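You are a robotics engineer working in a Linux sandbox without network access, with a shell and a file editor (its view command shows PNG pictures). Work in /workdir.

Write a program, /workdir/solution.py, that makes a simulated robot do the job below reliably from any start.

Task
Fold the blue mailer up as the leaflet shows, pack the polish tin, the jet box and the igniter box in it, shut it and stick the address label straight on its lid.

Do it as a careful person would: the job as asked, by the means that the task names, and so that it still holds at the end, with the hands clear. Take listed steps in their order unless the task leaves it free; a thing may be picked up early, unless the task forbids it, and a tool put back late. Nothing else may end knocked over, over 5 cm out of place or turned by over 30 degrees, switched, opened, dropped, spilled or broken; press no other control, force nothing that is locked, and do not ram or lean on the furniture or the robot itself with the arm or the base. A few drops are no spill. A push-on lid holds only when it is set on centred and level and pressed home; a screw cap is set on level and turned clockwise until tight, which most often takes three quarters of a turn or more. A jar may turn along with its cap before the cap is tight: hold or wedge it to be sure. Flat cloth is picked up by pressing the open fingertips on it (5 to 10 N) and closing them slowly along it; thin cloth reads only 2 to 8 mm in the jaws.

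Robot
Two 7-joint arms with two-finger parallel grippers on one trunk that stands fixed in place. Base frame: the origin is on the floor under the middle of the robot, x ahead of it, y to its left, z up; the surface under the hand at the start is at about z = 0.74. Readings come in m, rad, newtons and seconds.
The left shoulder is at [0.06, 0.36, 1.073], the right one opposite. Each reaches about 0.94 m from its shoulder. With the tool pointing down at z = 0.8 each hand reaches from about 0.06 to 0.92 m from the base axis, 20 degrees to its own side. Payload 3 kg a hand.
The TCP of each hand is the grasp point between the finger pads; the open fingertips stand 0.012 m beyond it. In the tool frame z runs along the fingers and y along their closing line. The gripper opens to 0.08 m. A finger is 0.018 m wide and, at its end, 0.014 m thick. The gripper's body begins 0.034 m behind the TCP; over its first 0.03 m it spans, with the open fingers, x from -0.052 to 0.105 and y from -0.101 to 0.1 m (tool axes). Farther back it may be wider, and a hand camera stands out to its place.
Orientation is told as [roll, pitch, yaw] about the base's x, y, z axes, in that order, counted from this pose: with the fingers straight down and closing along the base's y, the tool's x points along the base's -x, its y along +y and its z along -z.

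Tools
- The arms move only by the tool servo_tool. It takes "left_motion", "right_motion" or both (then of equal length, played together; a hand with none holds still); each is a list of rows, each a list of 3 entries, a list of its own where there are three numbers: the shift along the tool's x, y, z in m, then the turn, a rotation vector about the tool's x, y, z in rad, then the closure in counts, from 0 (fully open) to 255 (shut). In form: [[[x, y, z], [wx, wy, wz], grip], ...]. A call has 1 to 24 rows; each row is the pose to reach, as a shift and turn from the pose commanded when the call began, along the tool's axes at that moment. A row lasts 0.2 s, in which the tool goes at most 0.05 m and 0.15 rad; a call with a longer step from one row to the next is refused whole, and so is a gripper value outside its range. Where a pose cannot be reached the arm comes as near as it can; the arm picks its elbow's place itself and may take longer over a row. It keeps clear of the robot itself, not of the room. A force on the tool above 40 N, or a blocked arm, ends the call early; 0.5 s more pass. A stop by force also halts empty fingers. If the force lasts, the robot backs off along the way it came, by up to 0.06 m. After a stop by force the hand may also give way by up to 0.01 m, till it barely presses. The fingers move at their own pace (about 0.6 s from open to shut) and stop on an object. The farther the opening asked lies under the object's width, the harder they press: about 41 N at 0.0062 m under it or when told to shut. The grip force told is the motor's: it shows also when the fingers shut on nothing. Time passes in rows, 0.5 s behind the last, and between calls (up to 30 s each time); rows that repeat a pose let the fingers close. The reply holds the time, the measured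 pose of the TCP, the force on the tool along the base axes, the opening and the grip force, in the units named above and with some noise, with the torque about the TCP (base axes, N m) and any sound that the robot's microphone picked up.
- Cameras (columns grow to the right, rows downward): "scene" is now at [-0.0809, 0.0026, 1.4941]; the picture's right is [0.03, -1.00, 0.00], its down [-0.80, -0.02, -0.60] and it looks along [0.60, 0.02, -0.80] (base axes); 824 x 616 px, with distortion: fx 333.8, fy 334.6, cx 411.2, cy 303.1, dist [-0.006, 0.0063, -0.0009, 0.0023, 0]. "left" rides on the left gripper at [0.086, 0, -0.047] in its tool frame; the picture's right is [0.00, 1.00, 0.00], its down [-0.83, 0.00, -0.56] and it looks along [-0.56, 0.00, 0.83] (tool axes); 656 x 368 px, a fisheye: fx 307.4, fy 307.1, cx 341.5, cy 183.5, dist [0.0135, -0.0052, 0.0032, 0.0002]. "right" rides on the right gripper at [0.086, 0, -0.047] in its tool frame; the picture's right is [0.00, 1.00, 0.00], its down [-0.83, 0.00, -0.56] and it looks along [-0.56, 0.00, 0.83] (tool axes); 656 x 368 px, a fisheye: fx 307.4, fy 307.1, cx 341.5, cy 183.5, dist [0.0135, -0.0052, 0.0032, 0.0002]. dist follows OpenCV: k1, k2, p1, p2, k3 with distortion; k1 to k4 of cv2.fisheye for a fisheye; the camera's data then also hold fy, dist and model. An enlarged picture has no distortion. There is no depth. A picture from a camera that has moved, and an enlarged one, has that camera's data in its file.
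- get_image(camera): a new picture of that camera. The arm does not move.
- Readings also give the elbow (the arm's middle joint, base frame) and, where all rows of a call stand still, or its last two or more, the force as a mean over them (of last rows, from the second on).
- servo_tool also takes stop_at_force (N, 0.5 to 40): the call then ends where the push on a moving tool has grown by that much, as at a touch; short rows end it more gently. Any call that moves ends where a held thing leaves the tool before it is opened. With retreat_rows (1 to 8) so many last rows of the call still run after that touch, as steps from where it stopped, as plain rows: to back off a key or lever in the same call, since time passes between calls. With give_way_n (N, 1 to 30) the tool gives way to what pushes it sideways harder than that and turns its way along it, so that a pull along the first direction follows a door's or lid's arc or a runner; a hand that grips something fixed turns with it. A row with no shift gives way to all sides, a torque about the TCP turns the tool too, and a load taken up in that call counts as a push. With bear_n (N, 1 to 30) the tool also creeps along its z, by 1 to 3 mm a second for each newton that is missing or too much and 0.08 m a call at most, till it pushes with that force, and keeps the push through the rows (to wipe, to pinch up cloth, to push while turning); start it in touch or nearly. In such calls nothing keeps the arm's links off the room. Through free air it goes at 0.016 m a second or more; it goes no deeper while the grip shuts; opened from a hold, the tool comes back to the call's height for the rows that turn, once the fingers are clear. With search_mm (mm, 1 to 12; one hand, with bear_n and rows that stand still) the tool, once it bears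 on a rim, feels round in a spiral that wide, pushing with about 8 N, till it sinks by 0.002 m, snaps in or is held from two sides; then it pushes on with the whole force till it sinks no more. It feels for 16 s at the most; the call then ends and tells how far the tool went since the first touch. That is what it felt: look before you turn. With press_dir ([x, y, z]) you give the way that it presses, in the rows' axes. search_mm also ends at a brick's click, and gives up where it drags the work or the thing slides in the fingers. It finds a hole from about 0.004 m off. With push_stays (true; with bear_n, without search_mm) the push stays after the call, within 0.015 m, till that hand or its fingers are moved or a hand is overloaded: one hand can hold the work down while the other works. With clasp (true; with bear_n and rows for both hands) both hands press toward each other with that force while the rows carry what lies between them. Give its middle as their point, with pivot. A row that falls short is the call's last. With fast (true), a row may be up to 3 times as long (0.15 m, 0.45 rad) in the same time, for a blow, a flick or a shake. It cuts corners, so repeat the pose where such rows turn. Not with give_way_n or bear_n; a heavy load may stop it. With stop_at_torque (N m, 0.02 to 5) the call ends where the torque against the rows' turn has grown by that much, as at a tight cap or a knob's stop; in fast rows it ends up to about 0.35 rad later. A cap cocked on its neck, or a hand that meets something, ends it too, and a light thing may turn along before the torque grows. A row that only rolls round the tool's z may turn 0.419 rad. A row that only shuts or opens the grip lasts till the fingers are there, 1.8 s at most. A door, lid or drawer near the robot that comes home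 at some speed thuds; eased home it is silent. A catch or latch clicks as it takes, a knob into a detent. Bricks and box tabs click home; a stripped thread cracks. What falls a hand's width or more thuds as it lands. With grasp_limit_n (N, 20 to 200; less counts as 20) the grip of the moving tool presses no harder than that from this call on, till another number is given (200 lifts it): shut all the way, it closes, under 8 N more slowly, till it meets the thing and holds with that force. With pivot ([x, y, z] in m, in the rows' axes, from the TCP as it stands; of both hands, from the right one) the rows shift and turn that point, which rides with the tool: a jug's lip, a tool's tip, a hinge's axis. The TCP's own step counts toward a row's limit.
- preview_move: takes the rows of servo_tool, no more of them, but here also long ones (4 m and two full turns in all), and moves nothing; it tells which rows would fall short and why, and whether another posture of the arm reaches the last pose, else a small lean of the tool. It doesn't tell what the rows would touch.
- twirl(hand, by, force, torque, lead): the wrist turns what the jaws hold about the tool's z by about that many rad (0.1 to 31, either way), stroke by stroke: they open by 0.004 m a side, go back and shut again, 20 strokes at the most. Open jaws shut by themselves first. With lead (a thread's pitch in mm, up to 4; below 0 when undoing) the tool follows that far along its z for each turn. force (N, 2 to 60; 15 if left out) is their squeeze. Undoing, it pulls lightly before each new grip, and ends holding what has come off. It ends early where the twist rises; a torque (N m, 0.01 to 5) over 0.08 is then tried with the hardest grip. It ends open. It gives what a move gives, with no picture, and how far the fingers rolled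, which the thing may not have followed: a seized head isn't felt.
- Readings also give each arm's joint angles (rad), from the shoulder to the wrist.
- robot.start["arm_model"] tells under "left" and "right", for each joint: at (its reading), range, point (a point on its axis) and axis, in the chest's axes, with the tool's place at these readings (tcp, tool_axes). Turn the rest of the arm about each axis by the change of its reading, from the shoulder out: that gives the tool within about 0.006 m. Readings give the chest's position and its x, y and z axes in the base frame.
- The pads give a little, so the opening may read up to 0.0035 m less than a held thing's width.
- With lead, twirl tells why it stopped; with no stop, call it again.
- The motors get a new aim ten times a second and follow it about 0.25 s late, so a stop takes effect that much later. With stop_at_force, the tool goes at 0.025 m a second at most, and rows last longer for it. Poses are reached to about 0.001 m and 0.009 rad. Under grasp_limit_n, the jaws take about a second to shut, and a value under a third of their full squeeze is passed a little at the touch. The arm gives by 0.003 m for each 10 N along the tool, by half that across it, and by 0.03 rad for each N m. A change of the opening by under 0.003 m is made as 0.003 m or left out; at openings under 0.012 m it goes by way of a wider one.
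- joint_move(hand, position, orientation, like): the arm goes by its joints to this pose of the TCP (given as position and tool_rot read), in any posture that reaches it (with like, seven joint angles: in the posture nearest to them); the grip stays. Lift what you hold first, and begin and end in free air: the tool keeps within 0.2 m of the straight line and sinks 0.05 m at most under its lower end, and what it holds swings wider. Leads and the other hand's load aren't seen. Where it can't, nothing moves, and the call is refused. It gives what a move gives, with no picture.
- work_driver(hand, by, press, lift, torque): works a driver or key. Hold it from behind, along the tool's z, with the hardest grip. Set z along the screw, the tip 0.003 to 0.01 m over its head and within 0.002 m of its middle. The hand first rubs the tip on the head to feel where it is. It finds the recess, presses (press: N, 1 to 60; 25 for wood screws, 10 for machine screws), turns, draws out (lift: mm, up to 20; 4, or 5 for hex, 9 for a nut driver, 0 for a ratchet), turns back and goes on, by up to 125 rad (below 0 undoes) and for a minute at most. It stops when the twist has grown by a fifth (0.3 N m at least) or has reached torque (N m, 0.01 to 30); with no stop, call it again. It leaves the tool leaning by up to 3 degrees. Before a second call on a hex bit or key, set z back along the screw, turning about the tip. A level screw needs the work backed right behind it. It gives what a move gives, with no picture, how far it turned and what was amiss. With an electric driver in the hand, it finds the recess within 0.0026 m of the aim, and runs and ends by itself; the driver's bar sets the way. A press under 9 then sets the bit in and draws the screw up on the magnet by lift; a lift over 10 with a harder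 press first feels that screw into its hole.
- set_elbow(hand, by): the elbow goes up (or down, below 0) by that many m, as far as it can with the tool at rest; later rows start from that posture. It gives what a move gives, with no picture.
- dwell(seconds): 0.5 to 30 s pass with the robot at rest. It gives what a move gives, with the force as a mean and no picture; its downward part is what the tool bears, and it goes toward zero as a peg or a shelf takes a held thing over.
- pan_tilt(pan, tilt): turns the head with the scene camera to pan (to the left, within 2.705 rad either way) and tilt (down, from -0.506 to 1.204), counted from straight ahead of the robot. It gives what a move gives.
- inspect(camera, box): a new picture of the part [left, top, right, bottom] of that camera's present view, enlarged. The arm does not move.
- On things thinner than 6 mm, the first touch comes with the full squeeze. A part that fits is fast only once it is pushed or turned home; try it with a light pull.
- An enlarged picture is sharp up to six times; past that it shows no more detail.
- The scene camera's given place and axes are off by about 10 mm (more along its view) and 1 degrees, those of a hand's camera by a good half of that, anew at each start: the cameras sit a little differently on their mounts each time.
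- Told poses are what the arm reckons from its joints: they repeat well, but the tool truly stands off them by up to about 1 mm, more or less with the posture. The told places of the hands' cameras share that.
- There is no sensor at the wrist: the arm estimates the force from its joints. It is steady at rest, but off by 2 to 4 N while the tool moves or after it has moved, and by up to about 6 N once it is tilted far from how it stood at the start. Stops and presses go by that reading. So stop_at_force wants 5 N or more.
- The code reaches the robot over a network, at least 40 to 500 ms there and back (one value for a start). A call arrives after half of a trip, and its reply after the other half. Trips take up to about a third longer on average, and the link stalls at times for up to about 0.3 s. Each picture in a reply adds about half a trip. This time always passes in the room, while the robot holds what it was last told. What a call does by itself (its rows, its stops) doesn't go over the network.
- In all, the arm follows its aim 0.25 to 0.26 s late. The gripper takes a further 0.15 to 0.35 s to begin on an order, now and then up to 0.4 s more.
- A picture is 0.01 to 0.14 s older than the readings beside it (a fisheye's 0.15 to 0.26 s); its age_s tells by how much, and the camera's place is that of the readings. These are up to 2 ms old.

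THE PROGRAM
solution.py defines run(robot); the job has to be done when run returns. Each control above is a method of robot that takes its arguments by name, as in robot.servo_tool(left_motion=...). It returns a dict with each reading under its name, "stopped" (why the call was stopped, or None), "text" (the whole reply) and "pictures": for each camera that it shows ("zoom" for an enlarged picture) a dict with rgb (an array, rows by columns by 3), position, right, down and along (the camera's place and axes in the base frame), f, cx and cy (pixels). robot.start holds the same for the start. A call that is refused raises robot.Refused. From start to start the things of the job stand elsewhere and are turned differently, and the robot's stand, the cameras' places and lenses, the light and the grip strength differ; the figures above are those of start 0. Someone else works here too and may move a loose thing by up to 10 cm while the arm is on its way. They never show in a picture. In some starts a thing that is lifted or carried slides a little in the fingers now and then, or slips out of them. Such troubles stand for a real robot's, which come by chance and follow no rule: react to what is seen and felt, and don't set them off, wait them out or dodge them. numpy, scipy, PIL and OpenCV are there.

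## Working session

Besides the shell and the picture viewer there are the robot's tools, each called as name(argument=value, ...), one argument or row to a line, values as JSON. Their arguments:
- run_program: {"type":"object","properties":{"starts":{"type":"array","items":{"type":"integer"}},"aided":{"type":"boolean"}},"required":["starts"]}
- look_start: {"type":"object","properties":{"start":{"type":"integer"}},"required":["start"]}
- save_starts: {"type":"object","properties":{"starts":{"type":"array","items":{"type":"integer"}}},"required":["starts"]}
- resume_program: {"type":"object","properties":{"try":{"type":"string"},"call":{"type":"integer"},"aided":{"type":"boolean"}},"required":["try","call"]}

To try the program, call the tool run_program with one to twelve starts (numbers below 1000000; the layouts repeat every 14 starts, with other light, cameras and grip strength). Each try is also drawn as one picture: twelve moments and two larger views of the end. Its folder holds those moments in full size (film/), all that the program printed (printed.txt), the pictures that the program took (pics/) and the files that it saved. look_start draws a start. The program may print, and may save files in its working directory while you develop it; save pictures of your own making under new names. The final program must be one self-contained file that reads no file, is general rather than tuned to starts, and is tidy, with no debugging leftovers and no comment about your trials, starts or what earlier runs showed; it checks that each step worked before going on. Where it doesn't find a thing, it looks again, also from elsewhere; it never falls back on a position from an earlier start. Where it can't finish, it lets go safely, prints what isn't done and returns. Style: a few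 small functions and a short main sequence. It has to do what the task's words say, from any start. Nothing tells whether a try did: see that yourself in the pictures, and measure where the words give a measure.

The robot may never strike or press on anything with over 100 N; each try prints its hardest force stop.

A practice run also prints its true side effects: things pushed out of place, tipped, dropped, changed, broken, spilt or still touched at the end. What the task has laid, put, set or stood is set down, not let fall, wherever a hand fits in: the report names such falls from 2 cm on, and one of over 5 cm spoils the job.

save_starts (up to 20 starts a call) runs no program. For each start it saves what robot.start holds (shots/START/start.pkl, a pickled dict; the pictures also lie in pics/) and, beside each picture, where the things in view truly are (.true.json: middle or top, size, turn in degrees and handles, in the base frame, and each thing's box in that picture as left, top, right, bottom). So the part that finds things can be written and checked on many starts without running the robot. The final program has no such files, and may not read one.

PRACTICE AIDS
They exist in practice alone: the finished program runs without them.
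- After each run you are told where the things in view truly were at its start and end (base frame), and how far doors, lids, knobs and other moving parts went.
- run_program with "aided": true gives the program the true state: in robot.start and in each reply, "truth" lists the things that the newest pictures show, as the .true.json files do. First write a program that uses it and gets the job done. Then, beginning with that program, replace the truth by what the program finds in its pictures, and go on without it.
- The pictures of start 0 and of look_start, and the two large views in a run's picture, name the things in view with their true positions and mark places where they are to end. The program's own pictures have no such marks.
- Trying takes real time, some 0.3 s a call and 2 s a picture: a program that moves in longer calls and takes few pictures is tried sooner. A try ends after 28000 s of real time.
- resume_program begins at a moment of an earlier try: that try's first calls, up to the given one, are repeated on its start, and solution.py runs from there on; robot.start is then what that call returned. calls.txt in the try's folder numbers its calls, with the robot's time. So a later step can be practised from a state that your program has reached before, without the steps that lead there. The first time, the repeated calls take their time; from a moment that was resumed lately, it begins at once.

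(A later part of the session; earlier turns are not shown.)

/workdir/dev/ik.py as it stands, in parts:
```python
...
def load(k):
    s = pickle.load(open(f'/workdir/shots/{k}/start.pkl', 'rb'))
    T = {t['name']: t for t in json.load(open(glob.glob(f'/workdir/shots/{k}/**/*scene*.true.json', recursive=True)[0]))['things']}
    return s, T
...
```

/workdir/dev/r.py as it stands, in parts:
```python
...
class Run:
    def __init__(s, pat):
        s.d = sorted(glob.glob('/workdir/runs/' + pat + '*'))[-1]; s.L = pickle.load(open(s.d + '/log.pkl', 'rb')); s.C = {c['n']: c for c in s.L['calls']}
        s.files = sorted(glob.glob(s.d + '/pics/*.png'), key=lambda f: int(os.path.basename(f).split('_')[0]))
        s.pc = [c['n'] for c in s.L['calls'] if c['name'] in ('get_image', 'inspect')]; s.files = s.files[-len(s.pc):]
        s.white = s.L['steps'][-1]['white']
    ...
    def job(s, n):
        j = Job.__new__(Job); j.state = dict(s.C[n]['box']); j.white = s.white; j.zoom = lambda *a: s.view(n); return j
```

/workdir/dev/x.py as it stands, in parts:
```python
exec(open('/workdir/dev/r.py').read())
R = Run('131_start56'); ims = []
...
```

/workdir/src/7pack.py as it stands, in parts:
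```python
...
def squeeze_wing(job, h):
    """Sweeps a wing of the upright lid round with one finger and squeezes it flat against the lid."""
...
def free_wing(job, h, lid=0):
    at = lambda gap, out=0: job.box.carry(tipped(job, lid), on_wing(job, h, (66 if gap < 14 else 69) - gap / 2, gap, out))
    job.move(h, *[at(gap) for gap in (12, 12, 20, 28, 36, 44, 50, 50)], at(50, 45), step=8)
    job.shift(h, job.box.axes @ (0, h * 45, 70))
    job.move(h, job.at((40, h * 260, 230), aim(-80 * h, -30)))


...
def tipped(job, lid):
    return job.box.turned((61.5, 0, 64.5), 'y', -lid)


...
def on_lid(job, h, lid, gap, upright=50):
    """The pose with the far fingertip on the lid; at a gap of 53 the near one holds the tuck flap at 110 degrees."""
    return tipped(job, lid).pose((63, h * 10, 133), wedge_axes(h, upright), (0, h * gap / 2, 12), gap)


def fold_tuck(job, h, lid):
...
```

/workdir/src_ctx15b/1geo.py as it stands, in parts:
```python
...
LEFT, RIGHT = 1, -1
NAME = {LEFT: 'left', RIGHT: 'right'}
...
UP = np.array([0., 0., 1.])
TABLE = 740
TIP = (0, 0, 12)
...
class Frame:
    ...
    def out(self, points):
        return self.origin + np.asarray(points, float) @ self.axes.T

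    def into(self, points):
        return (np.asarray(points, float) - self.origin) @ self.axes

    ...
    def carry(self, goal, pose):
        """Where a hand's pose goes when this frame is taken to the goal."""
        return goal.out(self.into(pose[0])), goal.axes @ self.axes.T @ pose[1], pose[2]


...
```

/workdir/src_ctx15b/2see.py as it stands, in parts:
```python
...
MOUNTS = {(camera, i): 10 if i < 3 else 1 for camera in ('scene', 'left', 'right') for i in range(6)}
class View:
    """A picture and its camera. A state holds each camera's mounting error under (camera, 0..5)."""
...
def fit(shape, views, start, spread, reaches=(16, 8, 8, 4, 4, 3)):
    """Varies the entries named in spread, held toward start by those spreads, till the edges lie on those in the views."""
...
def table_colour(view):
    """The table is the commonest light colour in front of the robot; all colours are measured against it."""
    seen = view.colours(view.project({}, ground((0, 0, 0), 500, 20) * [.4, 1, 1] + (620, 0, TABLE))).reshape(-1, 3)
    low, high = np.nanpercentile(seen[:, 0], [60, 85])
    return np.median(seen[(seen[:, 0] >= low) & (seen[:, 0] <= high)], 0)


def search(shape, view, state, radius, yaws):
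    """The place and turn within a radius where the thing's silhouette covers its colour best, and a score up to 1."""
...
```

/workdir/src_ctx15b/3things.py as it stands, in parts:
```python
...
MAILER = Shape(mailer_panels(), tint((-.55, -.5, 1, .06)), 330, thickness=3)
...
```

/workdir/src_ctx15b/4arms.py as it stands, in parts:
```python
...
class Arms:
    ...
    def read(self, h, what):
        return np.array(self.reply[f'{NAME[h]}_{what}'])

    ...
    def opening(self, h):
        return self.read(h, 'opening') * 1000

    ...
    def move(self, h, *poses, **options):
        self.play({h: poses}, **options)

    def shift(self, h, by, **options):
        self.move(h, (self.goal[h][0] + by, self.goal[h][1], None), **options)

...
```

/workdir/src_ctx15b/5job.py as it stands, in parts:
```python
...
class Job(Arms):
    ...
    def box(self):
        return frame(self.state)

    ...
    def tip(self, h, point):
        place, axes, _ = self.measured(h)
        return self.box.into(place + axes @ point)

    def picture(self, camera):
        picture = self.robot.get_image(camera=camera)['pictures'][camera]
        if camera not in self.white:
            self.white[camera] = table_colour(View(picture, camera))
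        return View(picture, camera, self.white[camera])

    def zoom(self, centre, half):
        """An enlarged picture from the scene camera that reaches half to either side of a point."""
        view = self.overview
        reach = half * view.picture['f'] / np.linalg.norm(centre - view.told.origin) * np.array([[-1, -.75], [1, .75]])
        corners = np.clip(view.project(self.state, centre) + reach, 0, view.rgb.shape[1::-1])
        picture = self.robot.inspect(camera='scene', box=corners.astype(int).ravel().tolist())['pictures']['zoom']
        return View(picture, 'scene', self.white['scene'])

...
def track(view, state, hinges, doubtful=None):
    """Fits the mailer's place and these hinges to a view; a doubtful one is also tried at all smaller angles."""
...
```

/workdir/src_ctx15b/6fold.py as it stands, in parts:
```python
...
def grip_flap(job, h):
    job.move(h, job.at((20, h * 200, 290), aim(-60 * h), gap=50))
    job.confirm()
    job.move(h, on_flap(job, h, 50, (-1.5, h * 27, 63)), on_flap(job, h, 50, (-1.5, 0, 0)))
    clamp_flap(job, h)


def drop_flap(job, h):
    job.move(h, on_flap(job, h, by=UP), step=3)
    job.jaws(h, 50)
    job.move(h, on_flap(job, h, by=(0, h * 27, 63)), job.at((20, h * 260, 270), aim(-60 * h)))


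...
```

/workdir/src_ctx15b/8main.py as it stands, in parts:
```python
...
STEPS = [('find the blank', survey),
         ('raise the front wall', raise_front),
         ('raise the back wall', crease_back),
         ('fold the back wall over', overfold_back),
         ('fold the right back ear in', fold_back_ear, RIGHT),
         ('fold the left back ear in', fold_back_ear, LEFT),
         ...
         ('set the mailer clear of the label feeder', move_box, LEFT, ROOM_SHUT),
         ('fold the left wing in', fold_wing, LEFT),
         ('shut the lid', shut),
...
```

run_program(
  starts=[78,79,80,81,82,83,84],
)

```text
start 78: the program ran to its end; ended at 784 s after 399 calls; force stops 0; side effects: none; picture: runs/136_start78/film.png
truly, at the start (base frame, m): blue mailer middle [0.366, -0.165, 0.741], turned -91.0 degrees; polish tin middle [0.499, 0.216, 0.757], turned -106.0 degrees; blue mailer inside top [0.37, -0.165, 0.743], turned -91.0 degrees; jet box middle [0.342, 0.302, 0.757], turned -25.0 degrees; igniter box middle [0.422, 0.239, 0.757], turned -110.0 degrees; address label middle [0.431, -0.508, 0.815], turned -104.0 degrees; blue mailer right back ear middle [0.456, -0.289, 0.741], turned to 0.0 degrees (shut 90.0, open 0.0); blue mailer right lid wing middle [0.55, -0.278, 0.741], turned to 0.0 degrees (shut 90.0, open 0.0); blue mailer right outer wall middle [0.364, -0.295, 0.741], turned to 0.0 degrees (shut 90.0, open 0.0); blue mailer right wall top middle [0.364, -0.33, 0.741], turned to 0.0 degrees (shut 90.0, open 0.0); blue mailer back wall middle [0.459, -0.166, 0.741], turned to -0.0 degrees (shut 90.0, open 0.0); blue mailer right inner wall middle [0.363, -0.364, 0.741], turned to 0.0 degrees (shut 90.0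, open 0.0); blue mailer lid middle [0.55, -0.168, 0.741], turned to -0.0 degrees (shut 90.0, open 0.0); label feeder middle [0.465, -0.517, 0.777], turned -104.0 degrees; spares board middle [0.429, 0.236, 0.744], turned -106.0 degrees; blue mailer tuck flap middle [0.638, -0.169, 0.741], turned to -0.0 degrees (shut 90.0, open 0.0)
truly, at the end (base frame, m): blue mailer middle [0.494, 0.002, 0.741], turned -88.0 degrees; polish tin middle [0.492, 0.043, 0.751], turned -76.0 degrees; blue mailer inside top [0.498, 0.002, 0.743], turned -88.0 degrees; jet box middle [0.495, -0.044, 0.751], turned 4.0 degrees; igniter box middle [0.49, -0.006, 0.751], turned 2.0 degrees; address label middle [0.495, -0.019, 0.804], turned -89.0 degrees; label feeder middle [0.465, -0.517, 0.777], turned -104.0 degrees; spares board middle [0.429, 0.236, 0.744], turned -106.0 degrees; blue mailer left wall top middle [0.491, 0.097, 0.805], turned to 88.5 degrees (shut 90.0, open 0.0); blue mailer right wall top middle [0.497, -0.094, 0.805], turned to 89.1 degrees (shut 90.0, open 0.0); blue mailer left outer wall middle [0.49, 0.1, 0.773], turned to 89.6 degrees (shut 90.0, open 0.0); blue mailer left front ear middle [0.456, 0.095, 0.772], turned to 89.5 degrees (shut 90.0, open 0.0); blue mailer right front ear middle [0.463, -0.095, 0.772], turned to 89.5 degrees (shut 90.0, open 0.0); blue mailer right outer wall middle [0.497, -0.097, 0.773], turned to 89.6 degrees (shut 90.0, open 0.0); blue mailer left inner wall middle [0.491, 0.093, 0.774], turned to 90.8 degrees (shut 90.0, open 0.0); blue mailer left lid wing middle [0.492, 0.085, 0.779], turned to 98.4 degrees (shut 90.0, open 0.0)
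truly, parts that move: blue mailer right back ear turns from 90 (shut) to 0 (open) degrees: 0 at the start, 0 to 171.9 on the way, 89.5 at the end; blue mailer right lid wing turns from 90 (shut) to 0 (open) degrees: 0 at the start, 0 to 172 on the way, 103.1 at the end; blue mailer right outer wall turns from 90 (shut) to 0 (open) degrees: 0 at the start, -0.1 to 90.2 on the way, 89.6 at the end; blue mailer right wall top turns from 90 (shut) to 0 (open) degrees: 0 at the start, -1 to 98.2 on the way, 89.1 at the end; blue mailer back wall turns from 90 (shut) to 0 (open) degrees: -0 at the start, -0 to 91.2 on the way, 90.7 at the end; blue mailer right inner wall turns from 90 (shut) to 0 (open) degrees: 0 at the start, 0 to 110 on the way, 90.3 at the end; blue mailer lid turns from 90 (shut) to 0 (open) degrees: -0 at the start, -0.8 to 91.5 on the way, 91.5 at the end; blue mailer tuck flap turns from 90 (shut) to 0 (open) degrees: -0 at the start, -1.2 to 109.6 on the way, 88.1 at the end
The mailer is folded, packed, shut and labelled.

start 79: the program ran to its end; ended at 786 s after 370 calls; force stops 0; side effects: none; picture: runs/136_start79/film.png
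truly, at the start (base frame, m): blue mailer middle [0.528, 0.004, 0.741], turned -93.0 degrees; polish tin middle [0.679, 0.363, 0.757], turned -76.0 degrees; blue mailer inside top [0.532, 0.004, 0.743], turned -93.0 degrees; jet box middle [0.482, 0.276, 0.755], turned -127.0 degrees; igniter box middle [0.601, 0.343, 0.757], turned -80.0 degrees; address label middle [0.58, -0.412, 0.815], turned -75.0 degrees; spares board middle [0.609, 0.345, 0.744], turned -76.0 degrees; blue mailer left inner wall middle [0.538, 0.203, 0.741], turned to 0.0 degrees (shut 90.0, open 0.0); blue mailer right inner wall middle [0.518, -0.195, 0.741], turned to 0.0 degrees (shut 90.0, open 0.0); blue mailer right wall top middle [0.519, -0.161, 0.741], turned to 0.0 degrees (shut 90.0, open 0.0); blue mailer right outer wall middle [0.521, -0.126, 0.741], turned to 0.0 degrees (shut 90.0, open 0.0); blue mailer right back ear middle [0.613, -0.123, 0.741], turned to 0.0 degrees (shut 90.0, open 0.0); blue mailer left wall top middle [0.536, 0.168, 0.741], turned to 0.0 degrees (shut 90.0, open 0.0); blue mailer right front ear middle [0.43, -0.114, 0.741], turned to -0.0 degrees (shut 90.0, open 0.0); blue mailer left outer wall middle [0.534, 0.134, 0.741], turned to 0.0 degrees (shut 90.0, open 0.0); label feeder middle [0.614, -0.403, 0.777], turned -75.0 degrees
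truly, at the end (base frame, m): blue mailer middle [0.506, -0.003, 0.741], turned -87.0 degrees; polish tin middle [0.505, 0.038, 0.751], turned -43.0 degrees; blue mailer inside top [0.51, -0.002, 0.743], turned -87.0 degrees; jet box middle [0.511, -0.05, 0.751], turned 1.0 degrees; igniter box middle [0.507, -0.008, 0.751], turned 3.0 degrees; address label middle [0.51, -0.022, 0.804], turned -87.0 degrees; label feeder middle [0.614, -0.403, 0.777], turned -75.0 degrees; spares board middle [0.609, 0.345, 0.744], turned -76.0 degrees; blue mailer right wall top middle [0.511, -0.098, 0.805], turned to 89.4 degrees (shut 90.0, open 0.0); blue mailer left wall top middle [0.501, 0.093, 0.805], turned to 89.0 degrees (shut 90.0, open 0.0); blue mailer right front ear middle [0.477, -0.099, 0.772], turned to 89.5 degrees (shut 90.0, open 0.0); blue mailer right outer wall middle [0.511, -0.101, 0.773], turned to 89.6 degrees (shut 90.0, open 0.0); blue mailer left outer wall middle [0.501, 0.096, 0.773], turned to 89.6 degrees (shut 90.0, open 0.0); blue mailer right inner wall middle [0.511, -0.094, 0.774], turned to 89.9 degrees (shut 90.0, open 0.0); blue mailer left front ear middle [0.467, 0.091, 0.772], turned to 89.5 degrees (shut 90.0, open 0.0); blue mailer right lid wing middle [0.511, -0.084, 0.779], turned to 103.1 degrees (shut 90.0, open 0.0)
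truly, parts that move: blue mailer left inner wall turns from 90 (shut) to 0 (open) degrees: 0 at the start, 0 to 108.8 on the way, 90.4 at the end; blue mailer right inner wall turns from 90 (shut) to 0 (open) degrees: 0 at the start, 0 to 106.7 on the way, 89.9 at the end; blue mailer right wall top turns from 90 (shut) to 0 (open) degrees: 0 at the start, -1 to 98.4 on the way, 89.4 at the end; blue mailer right outer wall turns from 90 (shut) to 0 (open) degrees: 0 at the start, 0 to 90.4 on the way, 89.6 at the end; blue mailer right back ear turns from 90 (shut) to 0 (open) degrees: 0 at the start, -0.2 to 171.9 on the way, 89.6 at the end; blue mailer left wall top turns from 90 (shut) to 0 (open) degrees: 0 at the start, -0.4 to 98.1 on the way, 89 at the end; blue mailer right front ear turns from 90 (shut) to 0 (open) degrees: -0 at the start, -34.1 to 170.9 on the way, 89.5 at the end; blue mailer left outer wall turns from 90 (shut) to 0 (open) degrees: 0 at the start, 0 to 90.4 on the way, 89.6 at the end
The mailer is folded, packed, shut and labelled.

start 80: the program ran to its end; ended at 1138 s after 548 calls; force stops 0; side effects: none; picture: runs/136_start80/film.png
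truly, at the start (base frame, m): blue mailer middle [0.418, 0.077, 0.741], turned -91.0 degrees; polish tin middle [0.56, 0.431, 0.757], turned -85.0 degrees; blue mailer inside top [0.422, 0.077, 0.743], turned -91.0 degrees; jet box middle [0.376, 0.385, 0.757], turned -150.0 degrees; igniter box middle [0.48, 0.424, 0.757], turned -89.0 degrees; address label middle [0.504, -0.324, 0.815], turned -58.0 degrees; blue mailer right lid wing middle [0.602, -0.035, 0.741], turned to 0.0 degrees (shut 90.0, open 0.0); blue mailer lid middle [0.602, 0.075, 0.741], turned to -0.0 degrees (shut 90.0, open 0.0); blue mailer tuck flap middle [0.69, 0.074, 0.741], turned to -0.0 degrees (shut 90.0, open 0.0); blue mailer right back ear middle [0.508, -0.046, 0.741], turned to 0.0 degrees (shut 90.0, open 0.0); blue mailer back wall middle [0.511, 0.076, 0.741], turned to -0.0 degrees (shut 90.0, open 0.0); spares board middle [0.488, 0.425, 0.744], turned -85.0 degrees; blue mailer left inner wall middle [0.419, 0.276, 0.741], turned to 0.0 degrees (shut 90.0, open 0.0); mailer leaflet middle [0.928, 0.056, 0.873], turned -99.0 degrees; blue mailer left lid wing middle [0.604, 0.186, 0.741], turned to 0.0 degrees (shut 90.0, open 0.0); blue mailer left wall top middle [0.419, 0.242, 0.741], turned to 0.0 degrees (shut 90.0, open 0.0)
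truly, at the end (base frame, m): blue mailer middle [0.413, 0.038, 0.741], turned -89.0 degrees; polish tin middle [0.408, 0.078, 0.751], turned -53.0 degrees; blue mailer inside top [0.417, 0.038, 0.743], turned -89.0 degrees; jet box middle [0.411, -0.013, 0.751], turned -177.0 degrees; igniter box middle [0.411, 0.031, 0.751], turned 2.0 degrees; address label middle [0.428, 0.011, 0.839], turned -88.0 degrees; label feeder middle [0.534, -0.305, 0.777], turned -58.0 degrees; spares board middle [0.488, 0.425, 0.744], turned -85.0 degrees; blue mailer left lid wing middle [0.409, 0.123, 0.82], turned to 96.2 degrees (shut 90.0, open 0.0); blue mailer left wall top middle [0.412, 0.133, 0.805], turned to 87.8 degrees (shut 90.0, open 0.0); blue mailer left outer wall middle [0.412, 0.137, 0.773], turned to 89.6 degrees (shut 90.0, open 0.0); blue mailer left inner wall middle [0.412, 0.13, 0.774], turned to 91.6 degrees (shut 90.0, open 0.0); blue mailer left front ear middle [0.378, 0.133, 0.771], turned to 89.6 degrees (shut 90.0, open 0.0); blue mailer tuck flap middle [0.348, 0.037, 0.865], turned to 51.7 degrees (shut 90.0, open 0.0); blue mailer lid middle [0.424, 0.038, 0.839], turned to 53.9 degrees (shut 90.0, open 0.0); blue mailer right wall top middle [0.414, -0.057, 0.805], turned to 87.6 degrees (shut 90.0, open 0.0)
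truly, parts that move: blue mailer right lid wing turns from 90 (shut) to 0 (open) degrees: 0 at the start, 0 to 172 on the way, 103 at the end; blue mailer lid turns from 90 (shut) to 0 (open) degrees: -0 at the start, -0.6 to 86.5 on the way, 53.9 at the end; blue mailer tuck flap turns from 90 (shut) to 0 (open) degrees: -0 at the start, -2 to 105.1 on the way, 51.7 at the end; blue mailer right back ear turns from 90 (shut) to 0 (open) degrees: 0 at the start, 0 to 171.2 on the way, 89.6 at the end; blue mailer back wall turns from 90 (shut) to 0 (open) degrees: -0 at the start, -0 to 91.2 on the way, 91.2 at the end; blue mailer left inner wall turns from 90 (shut) to 0 (open) degrees: 0 at the start, 0 to 109.1 on the way, 91.6 at the end; blue mailer left lid wing turns from 90 (shut) to 0 (open) degrees: 0 at the start, 0 to 172 on the way, 96.2 at the end; blue mailer left wall top turns from 90 (shut) to 0 (open) degrees: 0 at the start, -0.4 to 97.6 on the way, 87.8 at the end
Trouble: the label is not in its place on the shut lid
Trouble: the label is no longer on its feeder
Trouble: the label is no longer on its feeder
Trouble: the label is not in sight
Trouble: the label is no longer on its feeder
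Trouble: the label is no longer on its feeder
Trouble: the label is no longer on its feeder
Not done: stick the label on

start 81: the program ran to its end; ended at 781 s after 390 calls; force stops 0; side effects: none; picture: runs/136_start81/film.png
truly, at the start (base frame, m): blue mailer middle [0.519, -0.057, 0.741], turned -82.0 degrees; polish tin middle [0.514, 0.246, 0.757], turned -136.0 degrees; blue mailer inside top [0.523, -0.056, 0.743], turned -82.0 degrees; jet box middle [0.467, 0.332, 0.757], turned 118.0 degrees; igniter box middle [0.587, 0.278, 0.757], turned -93.0 degrees; address label middle [0.62, -0.429, 0.815], turned -119.0 degrees; blue mailer right back ear middle [0.627, -0.165, 0.741], turned to 0.0 degrees (shut 90.0, open 0.0); blue mailer right outer wall middle [0.537, -0.185, 0.741], turned to 0.0 degrees (shut 90.0, open 0.0); blue mailer right lid wing middle [0.718, -0.139, 0.741], turned to 0.0 degrees (shut 90.0, open 0.0); blue mailer right wall top middle [0.542, -0.22, 0.741], turned to 0.0 degrees (shut 90.0, open 0.0); blue mailer back wall middle [0.611, -0.043, 0.741], turned to -0.0 degrees (shut 90.0, open 0.0); blue mailer right inner wall middle [0.547, -0.254, 0.741], turned to 0.0 degrees (shut 90.0, open 0.0); blue mailer lid middle [0.701, -0.03, 0.741], turned to -0.0 degrees (shut 90.0, open 0.0); blue mailer left inner wall middle [0.49, 0.14, 0.741], turned to 0.0 degrees (shut 90.0, open 0.0); spares board middle [0.595, 0.278, 0.744], turned -89.0 degrees; blue mailer left wall top middle [0.495, 0.107, 0.741], turned to 0.0 degrees (shut 90.0, open 0.0)
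truly, at the end (base frame, m): blue mailer middle [0.497, 0.002, 0.741], turned -88.0 degrees; polish tin middle [0.494, 0.043, 0.751], turned -105.0 degrees; blue mailer inside top [0.501, 0.003, 0.743], turned -88.0 degrees; jet box middle [0.5, -0.041, 0.751], turned -178.0 degrees; igniter box middle [0.497, -0.003, 0.751], turned 2.0 degrees; address label middle [0.501, -0.017, 0.804], turned -89.0 degrees; label feeder middle [0.651, -0.446, 0.777], turned -119.0 degrees; spares board middle [0.596, 0.278, 0.744], turned -89.0 degrees; blue mailer left wall top middle [0.494, 0.098, 0.805], turned to 88.6 degrees (shut 90.0, open 0.0); blue mailer right wall top middle [0.499, -0.093, 0.805], turned to 89.5 degrees (shut 90.0, open 0.0); blue mailer left outer wall middle [0.494, 0.101, 0.773], turned to 89.6 degrees (shut 90.0, open 0.0); blue mailer left front ear middle [0.46, 0.097, 0.772], turned to 89.5 degrees (shut 90.0, open 0.0); blue mailer right front ear middle [0.465, -0.094, 0.772], turned to 89.5 degrees (shut 90.0, open 0.0); blue mailer right outer wall middle [0.499, -0.096, 0.773], turned to 89.6 degrees (shut 90.0, open 0.0); blue mailer left inner wall middle [0.494, 0.094, 0.774], turned to 90.8 degrees (shut 90.0, open 0.0); blue mailer left lid wing middle [0.495, 0.087, 0.779], turned to 96.7 degrees (shut 90.0, open 0.0)
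truly, parts that move: blue mailer right back ear turns from 90 (shut) to 0 (open) degrees: 0 at the start, 0 to 171.4 on the way, 89.6 at the end; blue mailer right outer wall turns from 90 (shut) to 0 (open) degrees: 0 at the start, 0 to 90.1 on the way, 89.6 at the end; blue mailer right lid wing turns from 90 (shut) to 0 (open) degrees: 0 at the start, 0 to 172 on the way, 103.1 at the end; blue mailer right wall top turns from 90 (shut) to 0 (open) degrees: 0 at the start, -0.9 to 95.4 on the way, 89.5 at the end; blue mailer back wall turns from 90 (shut) to 0 (open) degrees: -0 at the start, -0 to 91.2 on the way, 90.7 at the end; blue mailer right inner wall turns from 90 (shut) to 0 (open) degrees: 0 at the start, 0 to 108 on the way, 89.9 at the end; blue mailer lid turns from 90 (shut) to 0 (open) degrees: -0 at the start, -0.7 to 91.5 on the way, 91.5 at the end; blue mailer left inner wall turns from 90 (shut) to 0 (open) degrees: 0 at the start, 0 to 109.7 on the way, 90.8 at the end
The mailer is folded, packed, shut and labelled.

start 82: the program ran to its end; ended at 843 s after 419 calls; force stops 0; side effects: none; picture: runs/136_start82/film.png
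truly, at the start (base frame, m): blue mailer middle [0.426, 0.08, 0.741], turned -90.0 degrees; polish tin middle [0.575, 0.406, 0.757], turned -86.0 degrees; blue mailer inside top [0.43, 0.08, 0.743], turned -90.0 degrees; jet box middle [0.391, 0.349, 0.757], turned 112.0 degrees; igniter box middle [0.495, 0.401, 0.757], turned -90.0 degrees; address label middle [0.494, -0.261, 0.815], turned -113.0 degrees; spares board middle [0.503, 0.401, 0.744], turned -86.0 degrees; blue mailer left inner wall middle [0.425, 0.279, 0.741], turned to 0.0 degrees (shut 90.0, open 0.0); blue mailer right outer wall middle [0.426, -0.05, 0.741], turned to 0.0 degrees (shut 90.0, open 0.0); blue mailer right wall top middle [0.426, -0.085, 0.741], turned to 0.0 degrees (shut 90.0, open 0.0); blue mailer left wall top middle [0.425, 0.245, 0.741], turned to 0.0 degrees (shut 90.0, open 0.0); blue mailer right front ear middle [0.335, -0.043, 0.741], turned to -0.0 degrees (shut 90.0, open 0.0); blue mailer right inner wall middle [0.426, -0.119, 0.741], turned to 0.0 degrees (shut 90.0, open 0.0); blue mailer right back ear middle [0.518, -0.042, 0.741], turned to 0.0 degrees (shut 90.0, open 0.0); blue mailer left outer wall middle [0.426, 0.21, 0.741], turned to 0.0 degrees (shut 90.0, open 0.0); blue mailer front wall middle [0.333, 0.08, 0.741], turned to 0.0 degrees (shut 90.0, open 0.0)
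truly, at the end (base frame, m): blue mailer middle [0.501, 0.049, 0.741], turned -88.0 degrees; polish tin middle [0.499, 0.091, 0.751], turned -55.0 degrees; blue mailer inside top [0.505, 0.049, 0.743], turned -88.0 degrees; jet box middle [0.502, 0.003, 0.751], turned -178.0 degrees; igniter box middle [0.505, 0.045, 0.751], turned 3.0 degrees; address label middle [0.503, 0.028, 0.804], turned -88.0 degrees; label feeder middle [0.527, -0.275, 0.777], turned -113.0 degrees; spares board middle [0.503, 0.401, 0.744], turned -86.0 degrees; blue mailer left wall top middle [0.497, 0.144, 0.805], turned to 88.6 degrees (shut 90.0, open 0.0); blue mailer left outer wall middle [0.497, 0.147, 0.773], turned to 89.6 degrees (shut 90.0, open 0.0); blue mailer left front ear middle [0.463, 0.142, 0.772], turned to 89.5 degrees (shut 90.0, open 0.0); blue mailer left inner wall middle [0.497, 0.14, 0.774], turned to 90.8 degrees (shut 90.0, open 0.0); blue mailer left lid wing middle [0.498, 0.133, 0.779], turned to 96.6 degrees (shut 90.0, open 0.0); blue mailer right wall top middle [0.505, -0.046, 0.805], turned to 89.9 degrees (shut 90.0, open 0.0); blue mailer lid middle [0.502, 0.049, 0.802], turned to 91.5 degrees (shut 90.0, open 0.0); blue mailer right front ear middle [0.471, -0.048, 0.772], turned to 89.5 degrees (shut 90.0, open 0.0)
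truly, parts that move: blue mailer left inner wall turns from 90 (shut) to 0 (open) degrees: 0 at the start, 0 to 110.3 on the way, 90.8 at the end; blue mailer right outer wall turns from 90 (shut) to 0 (open) degrees: 0 at the start, 0 to 90.4 on the way, 89.6 at the end; blue mailer right wall top turns from 90 (shut) to 0 (open) degrees: 0 at the start, -0.8 to 98.3 on the way, 89.9 at the end; blue mailer left wall top turns from 90 (shut) to 0 (open) degrees: 0 at the start, -0.4 to 90.2 on the way, 88.6 at the end; blue mailer right front ear turns from 90 (shut) to 0 (open) degrees: -0 at the start, -45 to 170.3 on the way, 89.5 at the end; blue mailer right inner wall turns from 90 (shut) to 0 (open) degrees: 0 at the start, 0 to 110.2 on the way, 89.5 at the end; blue mailer right back ear turns from 90 (shut) to 0 (open) degrees: 0 at the start, -0.4 to 172 on the way, 89.6 at the end; blue mailer left outer wall turns from 90 (shut) to 0 (open) degrees: 0 at the start, 0 to 90.2 on the way, 89.6 at the end
The mailer is folded, packed, shut and labelled.

start 83: the program ran to its end; ended at 884 s after 387 calls; force stops 0; side effects: none; picture: runs/136_start83/film.png
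truly, at the start (base frame, m): blue mailer middle [0.572, 0.024, 0.741], turned -91.0 degrees; polish tin middle [0.691, 0.408, 0.757], turned -75.0 degrees; blue mailer inside top [0.576, 0.024, 0.743], turned -91.0 degrees; jet box middle [0.549, 0.408, 0.757], turned -84.0 degrees; igniter box middle [0.613, 0.388, 0.757], turned -79.0 degrees; address label middle [0.66, -0.385, 0.815], turned -76.0 degrees; spares board middle [0.621, 0.39, 0.744], turned -75.0 degrees; blue mailer left inner wall middle [0.576, 0.223, 0.741], turned to 0.0 degrees (shut 90.0, open 0.0); blue mailer right wall top middle [0.569, -0.141, 0.741], turned to 0.0 degrees (shut 90.0, open 0.0); blue mailer right outer wall middle [0.57, -0.106, 0.741], turned to 0.0 degrees (shut 90.0, open 0.0); blue mailer right inner wall middle [0.569, -0.175, 0.741], turned to 0.0 degrees (shut 90.0, open 0.0); blue mailer right back ear middle [0.662, -0.1, 0.741], turned to 0.0 degrees (shut 90.0, open 0.0); blue mailer left wall top middle [0.576, 0.189, 0.741], turned to 0.0 degrees (shut 90.0, open 0.0); blue mailer right front ear middle [0.478, -0.096, 0.741], turned to -0.0 degrees (shut 90.0, open 0.0); blue mailer left front ear middle [0.483, 0.148, 0.741], turned to -0.0 degrees (shut 90.0, open 0.0); blue mailer left outer wall middle [0.575, 0.154, 0.741], turned to 0.0 degrees (shut 90.0, open 0.0)
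truly, at the end (base frame, m): blue mailer middle [0.504, 0.0, 0.741], turned -89.0 degrees; polish tin middle [0.505, 0.041, 0.751], turned -45.0 degrees; blue mailer inside top [0.508, 0.0, 0.743], turned -89.0 degrees; jet box middle [0.503, -0.048, 0.751], turned 1.0 degrees; igniter box middle [0.505, -0.006, 0.751], turned 1.0 degrees; address label middle [0.505, -0.021, 0.804], turned -90.0 degrees; spares board middle [0.621, 0.39, 0.744], turned -75.0 degrees; label feeder middle [0.695, -0.377, 0.777], turned -76.0 degrees; blue mailer right wall top middle [0.505, -0.095, 0.805], turned to 88.3 degrees (shut 90.0, open 0.0); blue mailer left wall top middle [0.503, 0.095, 0.805], turned to 88.0 degrees (shut 90.0, open 0.0); blue mailer right front ear middle [0.471, -0.096, 0.772], turned to 89.5 degrees (shut 90.0, open 0.0); blue mailer right outer wall middle [0.505, -0.099, 0.773], turned to 89.6 degrees (shut 90.0, open 0.0); blue mailer left outer wall middle [0.503, 0.098, 0.773], turned to 89.6 degrees (shut 90.0, open 0.0); blue mailer left front ear middle [0.469, 0.095, 0.772], turned to 89.5 degrees (shut 90.0, open 0.0); blue mailer right inner wall middle [0.505, -0.092, 0.774], turned to 91.0 degrees (shut 90.0, open 0.0); blue mailer left inner wall middle [0.503, 0.091, 0.774], turned to 91.4 degrees (shut 90.0, open 0.0)
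truly, parts that move: blue mailer left inner wall turns from 90 (shut) to 0 (open) degrees: 0 at the start, 0 to 110.5 on the way, 91.4 at the end; blue mailer right wall top turns from 90 (shut) to 0 (open) degrees: 0 at the start, -1 to 98.1 on the way, 88.3 at the end; blue mailer right outer wall turns from 90 (shut) to 0 (open) degrees: 0 at the start, -0.1 to 90.4 on the way, 89.6 at the end; blue mailer right inner wall turns from 90 (shut) to 0 (open) degrees: 0 at the start, 0 to 109.8 on the way, 91 at the end; blue mailer right back ear turns from 90 (shut) to 0 (open) degrees: 0 at the start, 0 to 171.8 on the way, 89.6 at the end; blue mailer left wall top turns from 90 (shut) to 0 (open) degrees: 0 at the start, -0.4 to 95.9 on the way, 88 at the end; blue mailer right front ear turns from 90 (shut) to 0 (open) degrees: -0 at the start, -36.5 to 168.9 on the way, 89.5 at the end; blue mailer left front ear turns from 90 (shut) to 0 (open) degrees: -0 at the start, -36.5 to 168 on the way, 89.5 at the end
The mailer is folded, packed, shut and labelled.

start 84: the program ran to its end; ended at 779 s after 397 calls; force stops 0; side effects: none; picture: runs/136_start84/film.png
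truly, at the start (base frame, m): blue mailer middle [0.424, 0.026, 0.741], turned -85.0 degrees; polish tin middle [0.383, 0.353, 0.757], turned -48.0 degrees; blue mailer inside top [0.428, 0.027, 0.743], turned -85.0 degrees; jet box middle [0.42, 0.427, 0.757], turned 4.0 degrees; igniter box middle [0.484, 0.385, 0.757], turned -91.0 degrees; address label middle [0.516, -0.352, 0.815], turned -70.0 degrees; blue mailer right back ear middle [0.526, -0.088, 0.741], turned to 0.0 degrees (shut 90.0, open 0.0); blue mailer right outer wall middle [0.435, -0.103, 0.741], turned to 0.0 degrees (shut 90.0, open 0.0); blue mailer right wall top middle [0.438, -0.138, 0.741], turned to 0.0 degrees (shut 90.0, open 0.0); blue mailer back wall middle [0.517, 0.034, 0.741], turned to -0.0 degrees (shut 90.0, open 0.0); blue mailer right inner wall middle [0.44, -0.172, 0.741], turned to 0.0 degrees (shut 90.0, open 0.0); blue mailer right lid wing middle [0.618, -0.069, 0.741], turned to 0.0 degrees (shut 90.0, open 0.0); blue mailer right front ear middle [0.343, -0.103, 0.741], turned to -0.0 degrees (shut 90.0, open 0.0); blue mailer lid middle [0.608, 0.041, 0.741], turned to -0.0 degrees (shut 90.0, open 0.0); blue mailer front wall middle [0.332, 0.019, 0.741], turned to 0.0 degrees (shut 90.0, open 0.0); spares board middle [0.492, 0.386, 0.744], turned -87.0 degrees
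truly, at the end (base frame, m): blue mailer middle [0.492, 0.001, 0.741], turned -88.0 degrees; polish tin middle [0.491, 0.042, 0.751], turned -17.0 degrees; blue mailer inside top [0.496, 0.001, 0.743], turned -88.0 degrees; jet box middle [0.492, -0.047, 0.751], turned 2.0 degrees; igniter box middle [0.492, -0.005, 0.751], turned 2.0 degrees; address label middle [0.495, -0.022, 0.804], turned -89.0 degrees; label feeder middle [0.549, -0.34, 0.777], turned -70.0 degrees; spares board middle [0.492, 0.386, 0.744], turned -87.0 degrees; blue mailer left wall top middle [0.489, 0.096, 0.805], turned to 88.5 degrees (shut 90.0, open 0.0); blue mailer right wall top middle [0.495, -0.095, 0.805], turned to 89.4 degrees (shut 90.0, open 0.0); blue mailer left outer wall middle [0.488, 0.099, 0.773], turned to 89.6 degrees (shut 90.0, open 0.0); blue mailer right outer wall middle [0.495, -0.098, 0.773], turned to 89.6 degrees (shut 90.0, open 0.0); blue mailer right front ear middle [0.461, -0.096, 0.772], turned to 89.5 degrees (shut 90.0, open 0.0); blue mailer left front ear middle [0.454, 0.094, 0.772], turned to 89.5 degrees (shut 90.0, open 0.0); blue mailer left inner wall middle [0.489, 0.092, 0.774], turned to 90.8 degrees (shut 90.0, open 0.0); blue mailer left lid wing middle [0.49, 0.085, 0.779], turned to 96.1 degrees (shut 90.0, open 0.0)
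truly, parts that move: blue mailer right back ear turns from 90 (shut) to 0 (open) degrees: 0 at the start, -0.3 to 172 on the way, 89.6 at the end; blue mailer right outer wall turns from 90 (shut) to 0 (open) degrees: 0 at the start, 0 to 90.4 on the way, 89.6 at the end; blue mailer right wall top turns from 90 (shut) to 0 (open) degrees: 0 at the start, -1 to 98.3 on the way, 89.4 at the end; blue mailer back wall turns from 90 (shut) to 0 (open) degrees: -0 at the start, -0 to 91.2 on the way, 90.7 at the end; blue mailer right inner wall turns from 90 (shut) to 0 (open) degrees: 0 at the start, 0 to 110.7 on the way, 90 at the end; blue mailer right lid wing turns from 90 (shut) to 0 (open) degrees: 0 at the start, 0 to 172 on the way, 103.1 at the end; blue mailer right front ear turns from 90 (shut) to 0 (open) degrees: -0 at the start, -29.6 to 171.4 on the way, 89.5 at the end; blue mailer lid turns from 90 (shut) to 0 (open) degrees: -0 at the start, -0.5 to 91.5 on the way, 91.5 at the end
The mailer is folded, packed, shut and labelled.
```

```bash
cd /workdir; ls runs/136_start80/pics/*.png | tail -42 | xargs -n1 basename | tr '\n' ' '; sed -n 318,400p runs/136_start80/calls.txt | tr '\n' ';' | cut -c1-2200
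```

```text
469_right.png 481_zoom.png 483_zoom.png 484_zoom.png 486_right.png 488_right.png 490_right.png 492_right.png 502_zoom.png 504_zoom.png 505_zoom.png 507_right.png 510_right.png 512_right.png 514_right.png 524_zoom.png 526_zoom.png 527_zoom.png 529_right.png 531_right.png 533_right.png 543_zoom.png 546_zoom.png 547_zoom.png 549_right.png 551_right.png 553_right.png 555_right.png 565_zoom.png 567_zoom.png 568_zoom.png 570_right.png 572_right.png 574_right.png 576_right.png 587_zoom.png 589_zoom.png 590_zoom.png 592_right.png 594_right.png 596_right.png 598_right.png 318 723.0 s servo_tool;319 724.9 s servo_tool;320 725.3 s inspect;321 728.2 s servo_tool;322 728.5 s inspect;323 731.0 s servo_tool;324 732.9 s servo_tool;325 734.0 s servo_tool;326 738.5 s servo_tool;327 743.2 s servo_tool;328 746.0 s servo_tool;329 747.7 s servo_tool;330 751.5 s servo_tool;331 753.0 s servo_tool;332 755.1 s servo_tool;333 756.4 s servo_tool;334 758.3 s servo_tool;335 760.6 s servo_tool;336 763.1 s servo_tool;337 763.4 s inspect;338 766.6 s servo_tool;339 767.0 s inspect;340 769.6 s servo_tool;341 772.3 s servo_tool;342 773.4 s servo_tool;343 777.8 s servo_tool;344 782.5 s servo_tool;345 785.4 s servo_tool;346 787.1 s servo_tool;347 788.4 s servo_tool;348 790.2 s servo_tool;349 792.5 s servo_tool;350 794.6 s servo_tool;351 797.4 s servo_tool;352 800.5 s servo_tool;353 802.8 s servo_tool;354 803.8 s servo_tool;355 807.5 s servo_tool;356 809.8 s servo_tool;357 812.1 s servo_tool;358 816.6 s servo_tool;359 822.3 s servo_tool;360 824.2 s servo_tool;361 826.7 s servo_tool;362 828.6 s servo_tool;363 831.5 s servo_tool;364 831.9 s inspect;365 832.8 s inspect;366 833.5 s inspect;367 836.4 s servo_tool;368 836.8 s get_image;369 841.3 s servo_tool;370 843.0 s servo_tool;371 846.4 s servo_tool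;372 848.9 s servo_tool;373 852.1 s servo_tool;374 855.0 s servo_tool;375 856.5 s servo_tool;376 861.1 s servo_tool;377 866.0 s servo_tool;378 868.4 s servo_tool;379 870.1 s servo_tool;380 875.0 s servo_tool;381 876.5 s servo_tool;382 878.9 s servo_tool;383 880.1 s servo_tool;384 883.4 s servo_tool;385 884.7 s servo_tool;386 886.2 s servo_tool;387 887.2 s servo_tool;388 888.5 s servo_tool;389 890.2 s servo_tool;390 891.3 s servo_tool;391 892.6 s servo_tool;392 894.2 s servo_tool;393 895.3 s servo_tool;394 896.6 s servo_tool;395 898.3 s servo_tool;396 899.4 s servo_tool;397 900.6 s servo_tool;398 902.3 s servo_tool;399 903.4 s servo_tool;400 904.7 s servo_tool;
```

```bash
cd /workdir && python3 - <<'E'
import glob, cv2, numpy as np, os
calls = [l.split() for l in open('runs/136_start80/calls.txt')]
pc = [int(c[0]) for c in calls if c[0].isdigit() and c[-1] in ('inspect', 'get_image')]
fs = sorted(glob.glob('runs/136_start80/pics/*.png'), key=lambda f: int(os.path.basename(f).split('_')[0]))[-len(pc):]
m = dict(zip(pc, fs)); print([(n, os.path.basename(f)) for n, f in m.items() if 300 < n < 412])
ims = [cv2.resize(cv2.imread(m[n]), (550, 410)) for n in (337, 339, 364, [n for n in pc if n > 400][0])]
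cv2.imwrite('a.png', np.vstack([np.hstack(ims[:2]), np.hstack(ims[2:])]))
E
```

```text
[(303, '352_left.png'), (307, '356_zoom.png'), (308, '357_zoom.png'), (310, '359_zoom.png'), (320, '370_zoom.png'), (322, '372_zoom.png'), (337, '388_zoom.png'), (339, '390_zoom.png'), (364, '416_zoom.png'), (365, '417_zoom.png'), (366, '418_zoom.png'), (368, '420_right.png'), (406, '460_zoom.png'), (407, '461_zoom.png'), (409, '463_right.png'), (411, '465_right.png')]
```

View /workdir/a.png

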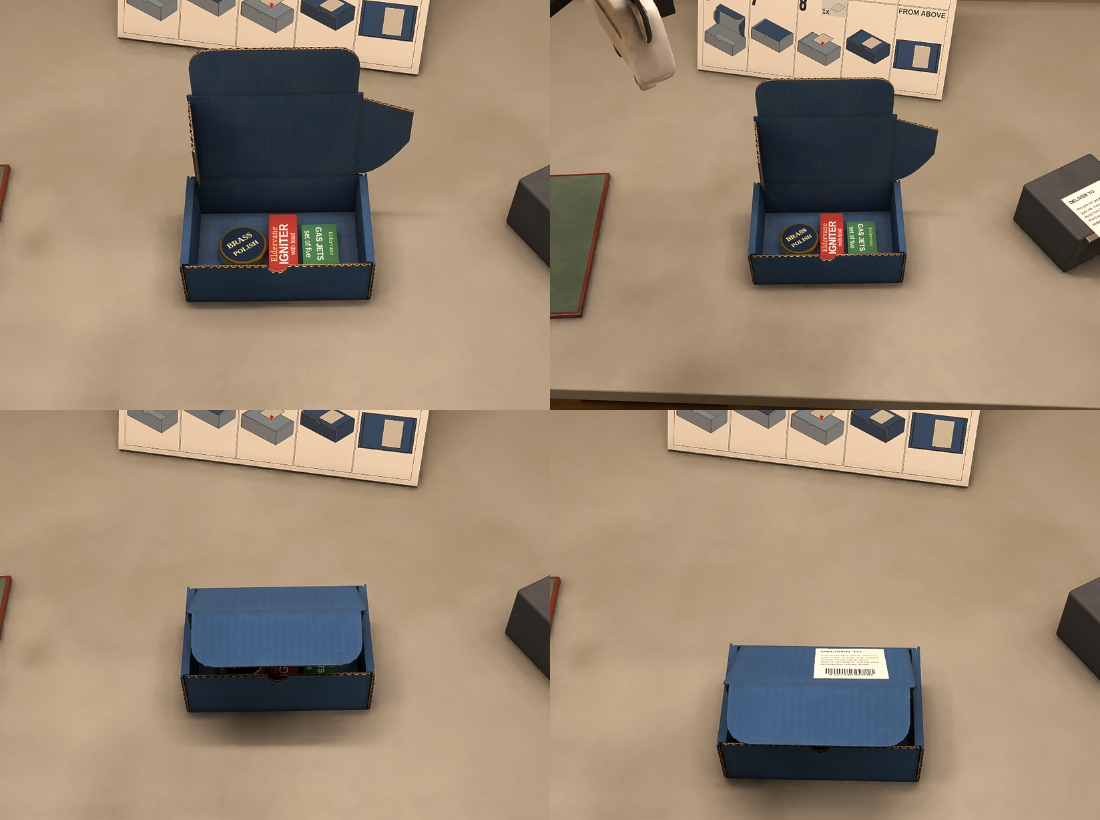

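```bash
cd /workdir && cat > dev/redo.py <<'E'
"""redo.py RUN look_call step : makes a log.pkl for a final-build run, so that ./build resume=RUN:step works (steps >= 15)"""
import sys; exec(open('/workdir/dev/r.py').read())
d = sorted(glob.glob('/workdir/runs/' + sys.argv[1] + '*'))[-1]; call, step = int(sys.argv[2]), int(sys.argv[3])
calls = [l.split() for l in open(d + '/calls.txt')]; pc = [int(c[0]) for c in calls if c[0].isdigit() and c[-1] in ('inspect', 'get_image')]
fs = dict(zip(pc, sorted(glob.glob(d + '/pics/*.png'), key=lambda f: int(os.path.basename(f).split('_')[0]))[-len(pc):])); white = {}
def view(n):
    f = fs[n]; p = json.load(open(f[:-3] + 'json')); p['rgb'] = cv2.imread(f)[..., ::-1]; cam = f.split('_')[-1][:-4].replace('zoom', 'scene')
    if cam not in white: white[cam] = table_colour(View(p, cam))
    return View(p, cam, white[cam])
over = view(pc[0]); state, _ = search(MAILER, over, dict(x=500, y=0, z=TABLE, yaw=0), 400, range(-45, 46, 3))
state = fit(MAILER, [view(n) for n in pc[1:8]], state, {**MOUNTS, 'x': 50, 'y': 50, 'z': 2, 'yaw': 5}, (40, 30, 20, 12, 8, 5, 3, 3, 2))
state.update({'front wall': 89, 'back wall': 90, 'x': 495, 'y': 20, 'yaw': 2, **{f'{s} {n}': 90 for s in NAME.values() for n in ('wall', 'wall top', 'inner wall', 'front ear', 'back ear')}})
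if step > 15: state['left wing'] = 97
v = view(call); state = track(v, search(MAILER, v, state, 120, state['yaw'] + np.arange(-12, 13, 3))[0], {}); state = track(v, state, {})
print({k: round(float(x), 2) for k, x in state.items() if k in ('x', 'y', 'z', 'yaw') or k[0] == 'scene'})
pickle.dump(dict(calls=[], looks=[], steps=[dict(step=step, call=call, state=state, white=white, gap={1: 50, -1: 50}, loose=['label'], clutter=np.zeros((1, 3)), overview={k: x for k, x in over.picture.items() if k != 'rgb'})]), open(d + '/log.pkl', 'wb'))
E
python3 dev/redo.py 136_start80 337 16; cat > dev/x1.py <<'E'
def pr(job, tag):
    T = {}
    for at in ((-60, 0, 60),): job.zoom(job.box.out(at), 160); T.update(job.robot.truth)
    m = T.get('blue mailer')
    print('  ', tag, job.robot.n, m and '%s y%.1f t%s' % (job.box.into(np.array(m['centre']) * 1000).round(), m['yaw'] + 90 - job.state['yaw'], m['tilt']), *['%s=%.1f' % (SHORT(n), T[n]['now']) for n in ('lid', 'tuck flap', 'back wall', 'front wall', 'left wing', 'right wing') if n in T],
          job.tip(LEFT, TIP).round(1), (job.read(LEFT, 'force') @ job.box.axes).round(), job.opening(LEFT).round(1))
def shut2(job, h=LEFT, lid=30):
    grip_flap(job, h); squeeze_wing(job, -h); drop_flap(job, h); pr(job, 'dropped')
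    held = job.goal[-h]
    job.move(-h, *[job.box.carry(tipped(job, a), held) for a in range(5, lid + 1, 5)], step=10); pr(job, 'tipped')
    fold_tuck(job, h, lid); pr(job, 'tuck')
    free_wing(job, -h, lid); pr(job, 'freed')
    job.move(h, *[on_lid(job, h, a, 53) for a in (*range(lid + 4, 52, 4),)]); pr(job, '50')
    job.move(h, *[on_lid(job, h, a, 53) for a in (54, 58, 60, 61, 62)]); pr(job, '62')
    job.move(h, *[on_lid(job, h, a, 53) for a in (63, 64, 65)]); pr(job, '65')
    job.move(h, *[on_lid(job, h, a, 53) for a in (66, 67, 68)]); pr(job, '68')
    job.move(h, *[on_lid(job, h, 68, 53 + k * 3.25, 50 + k * 2.2) for k in range(1, 9)]); pr(job, 'open')
    job.move(h, *[on_lid(job, h, a, 79, a) for a in range(69, 90)]); pr(job, '89')
    job.shift(h, -6 * UP, step=.8); pr(job, 'home')
    job.shift(h, 50 * UP, step=10); pr(job, 'up')
STEPS[16] = ('l', shut2)
E
./build resume=136_start80:16 upto=16 extra=dev/x1.py
```

```text
{'x': 495.75, 'y': 37.74, 'z': 740.78, 'yaw': 2.97, ('scene', 0): 3.54, ('scene', 1): -8.04, ('scene', 2): 6.86, ('scene', 3): -0.49, ('scene', 4): -0.81, ('scene', 5): 0.12}
resume 136_start80 call 337
```

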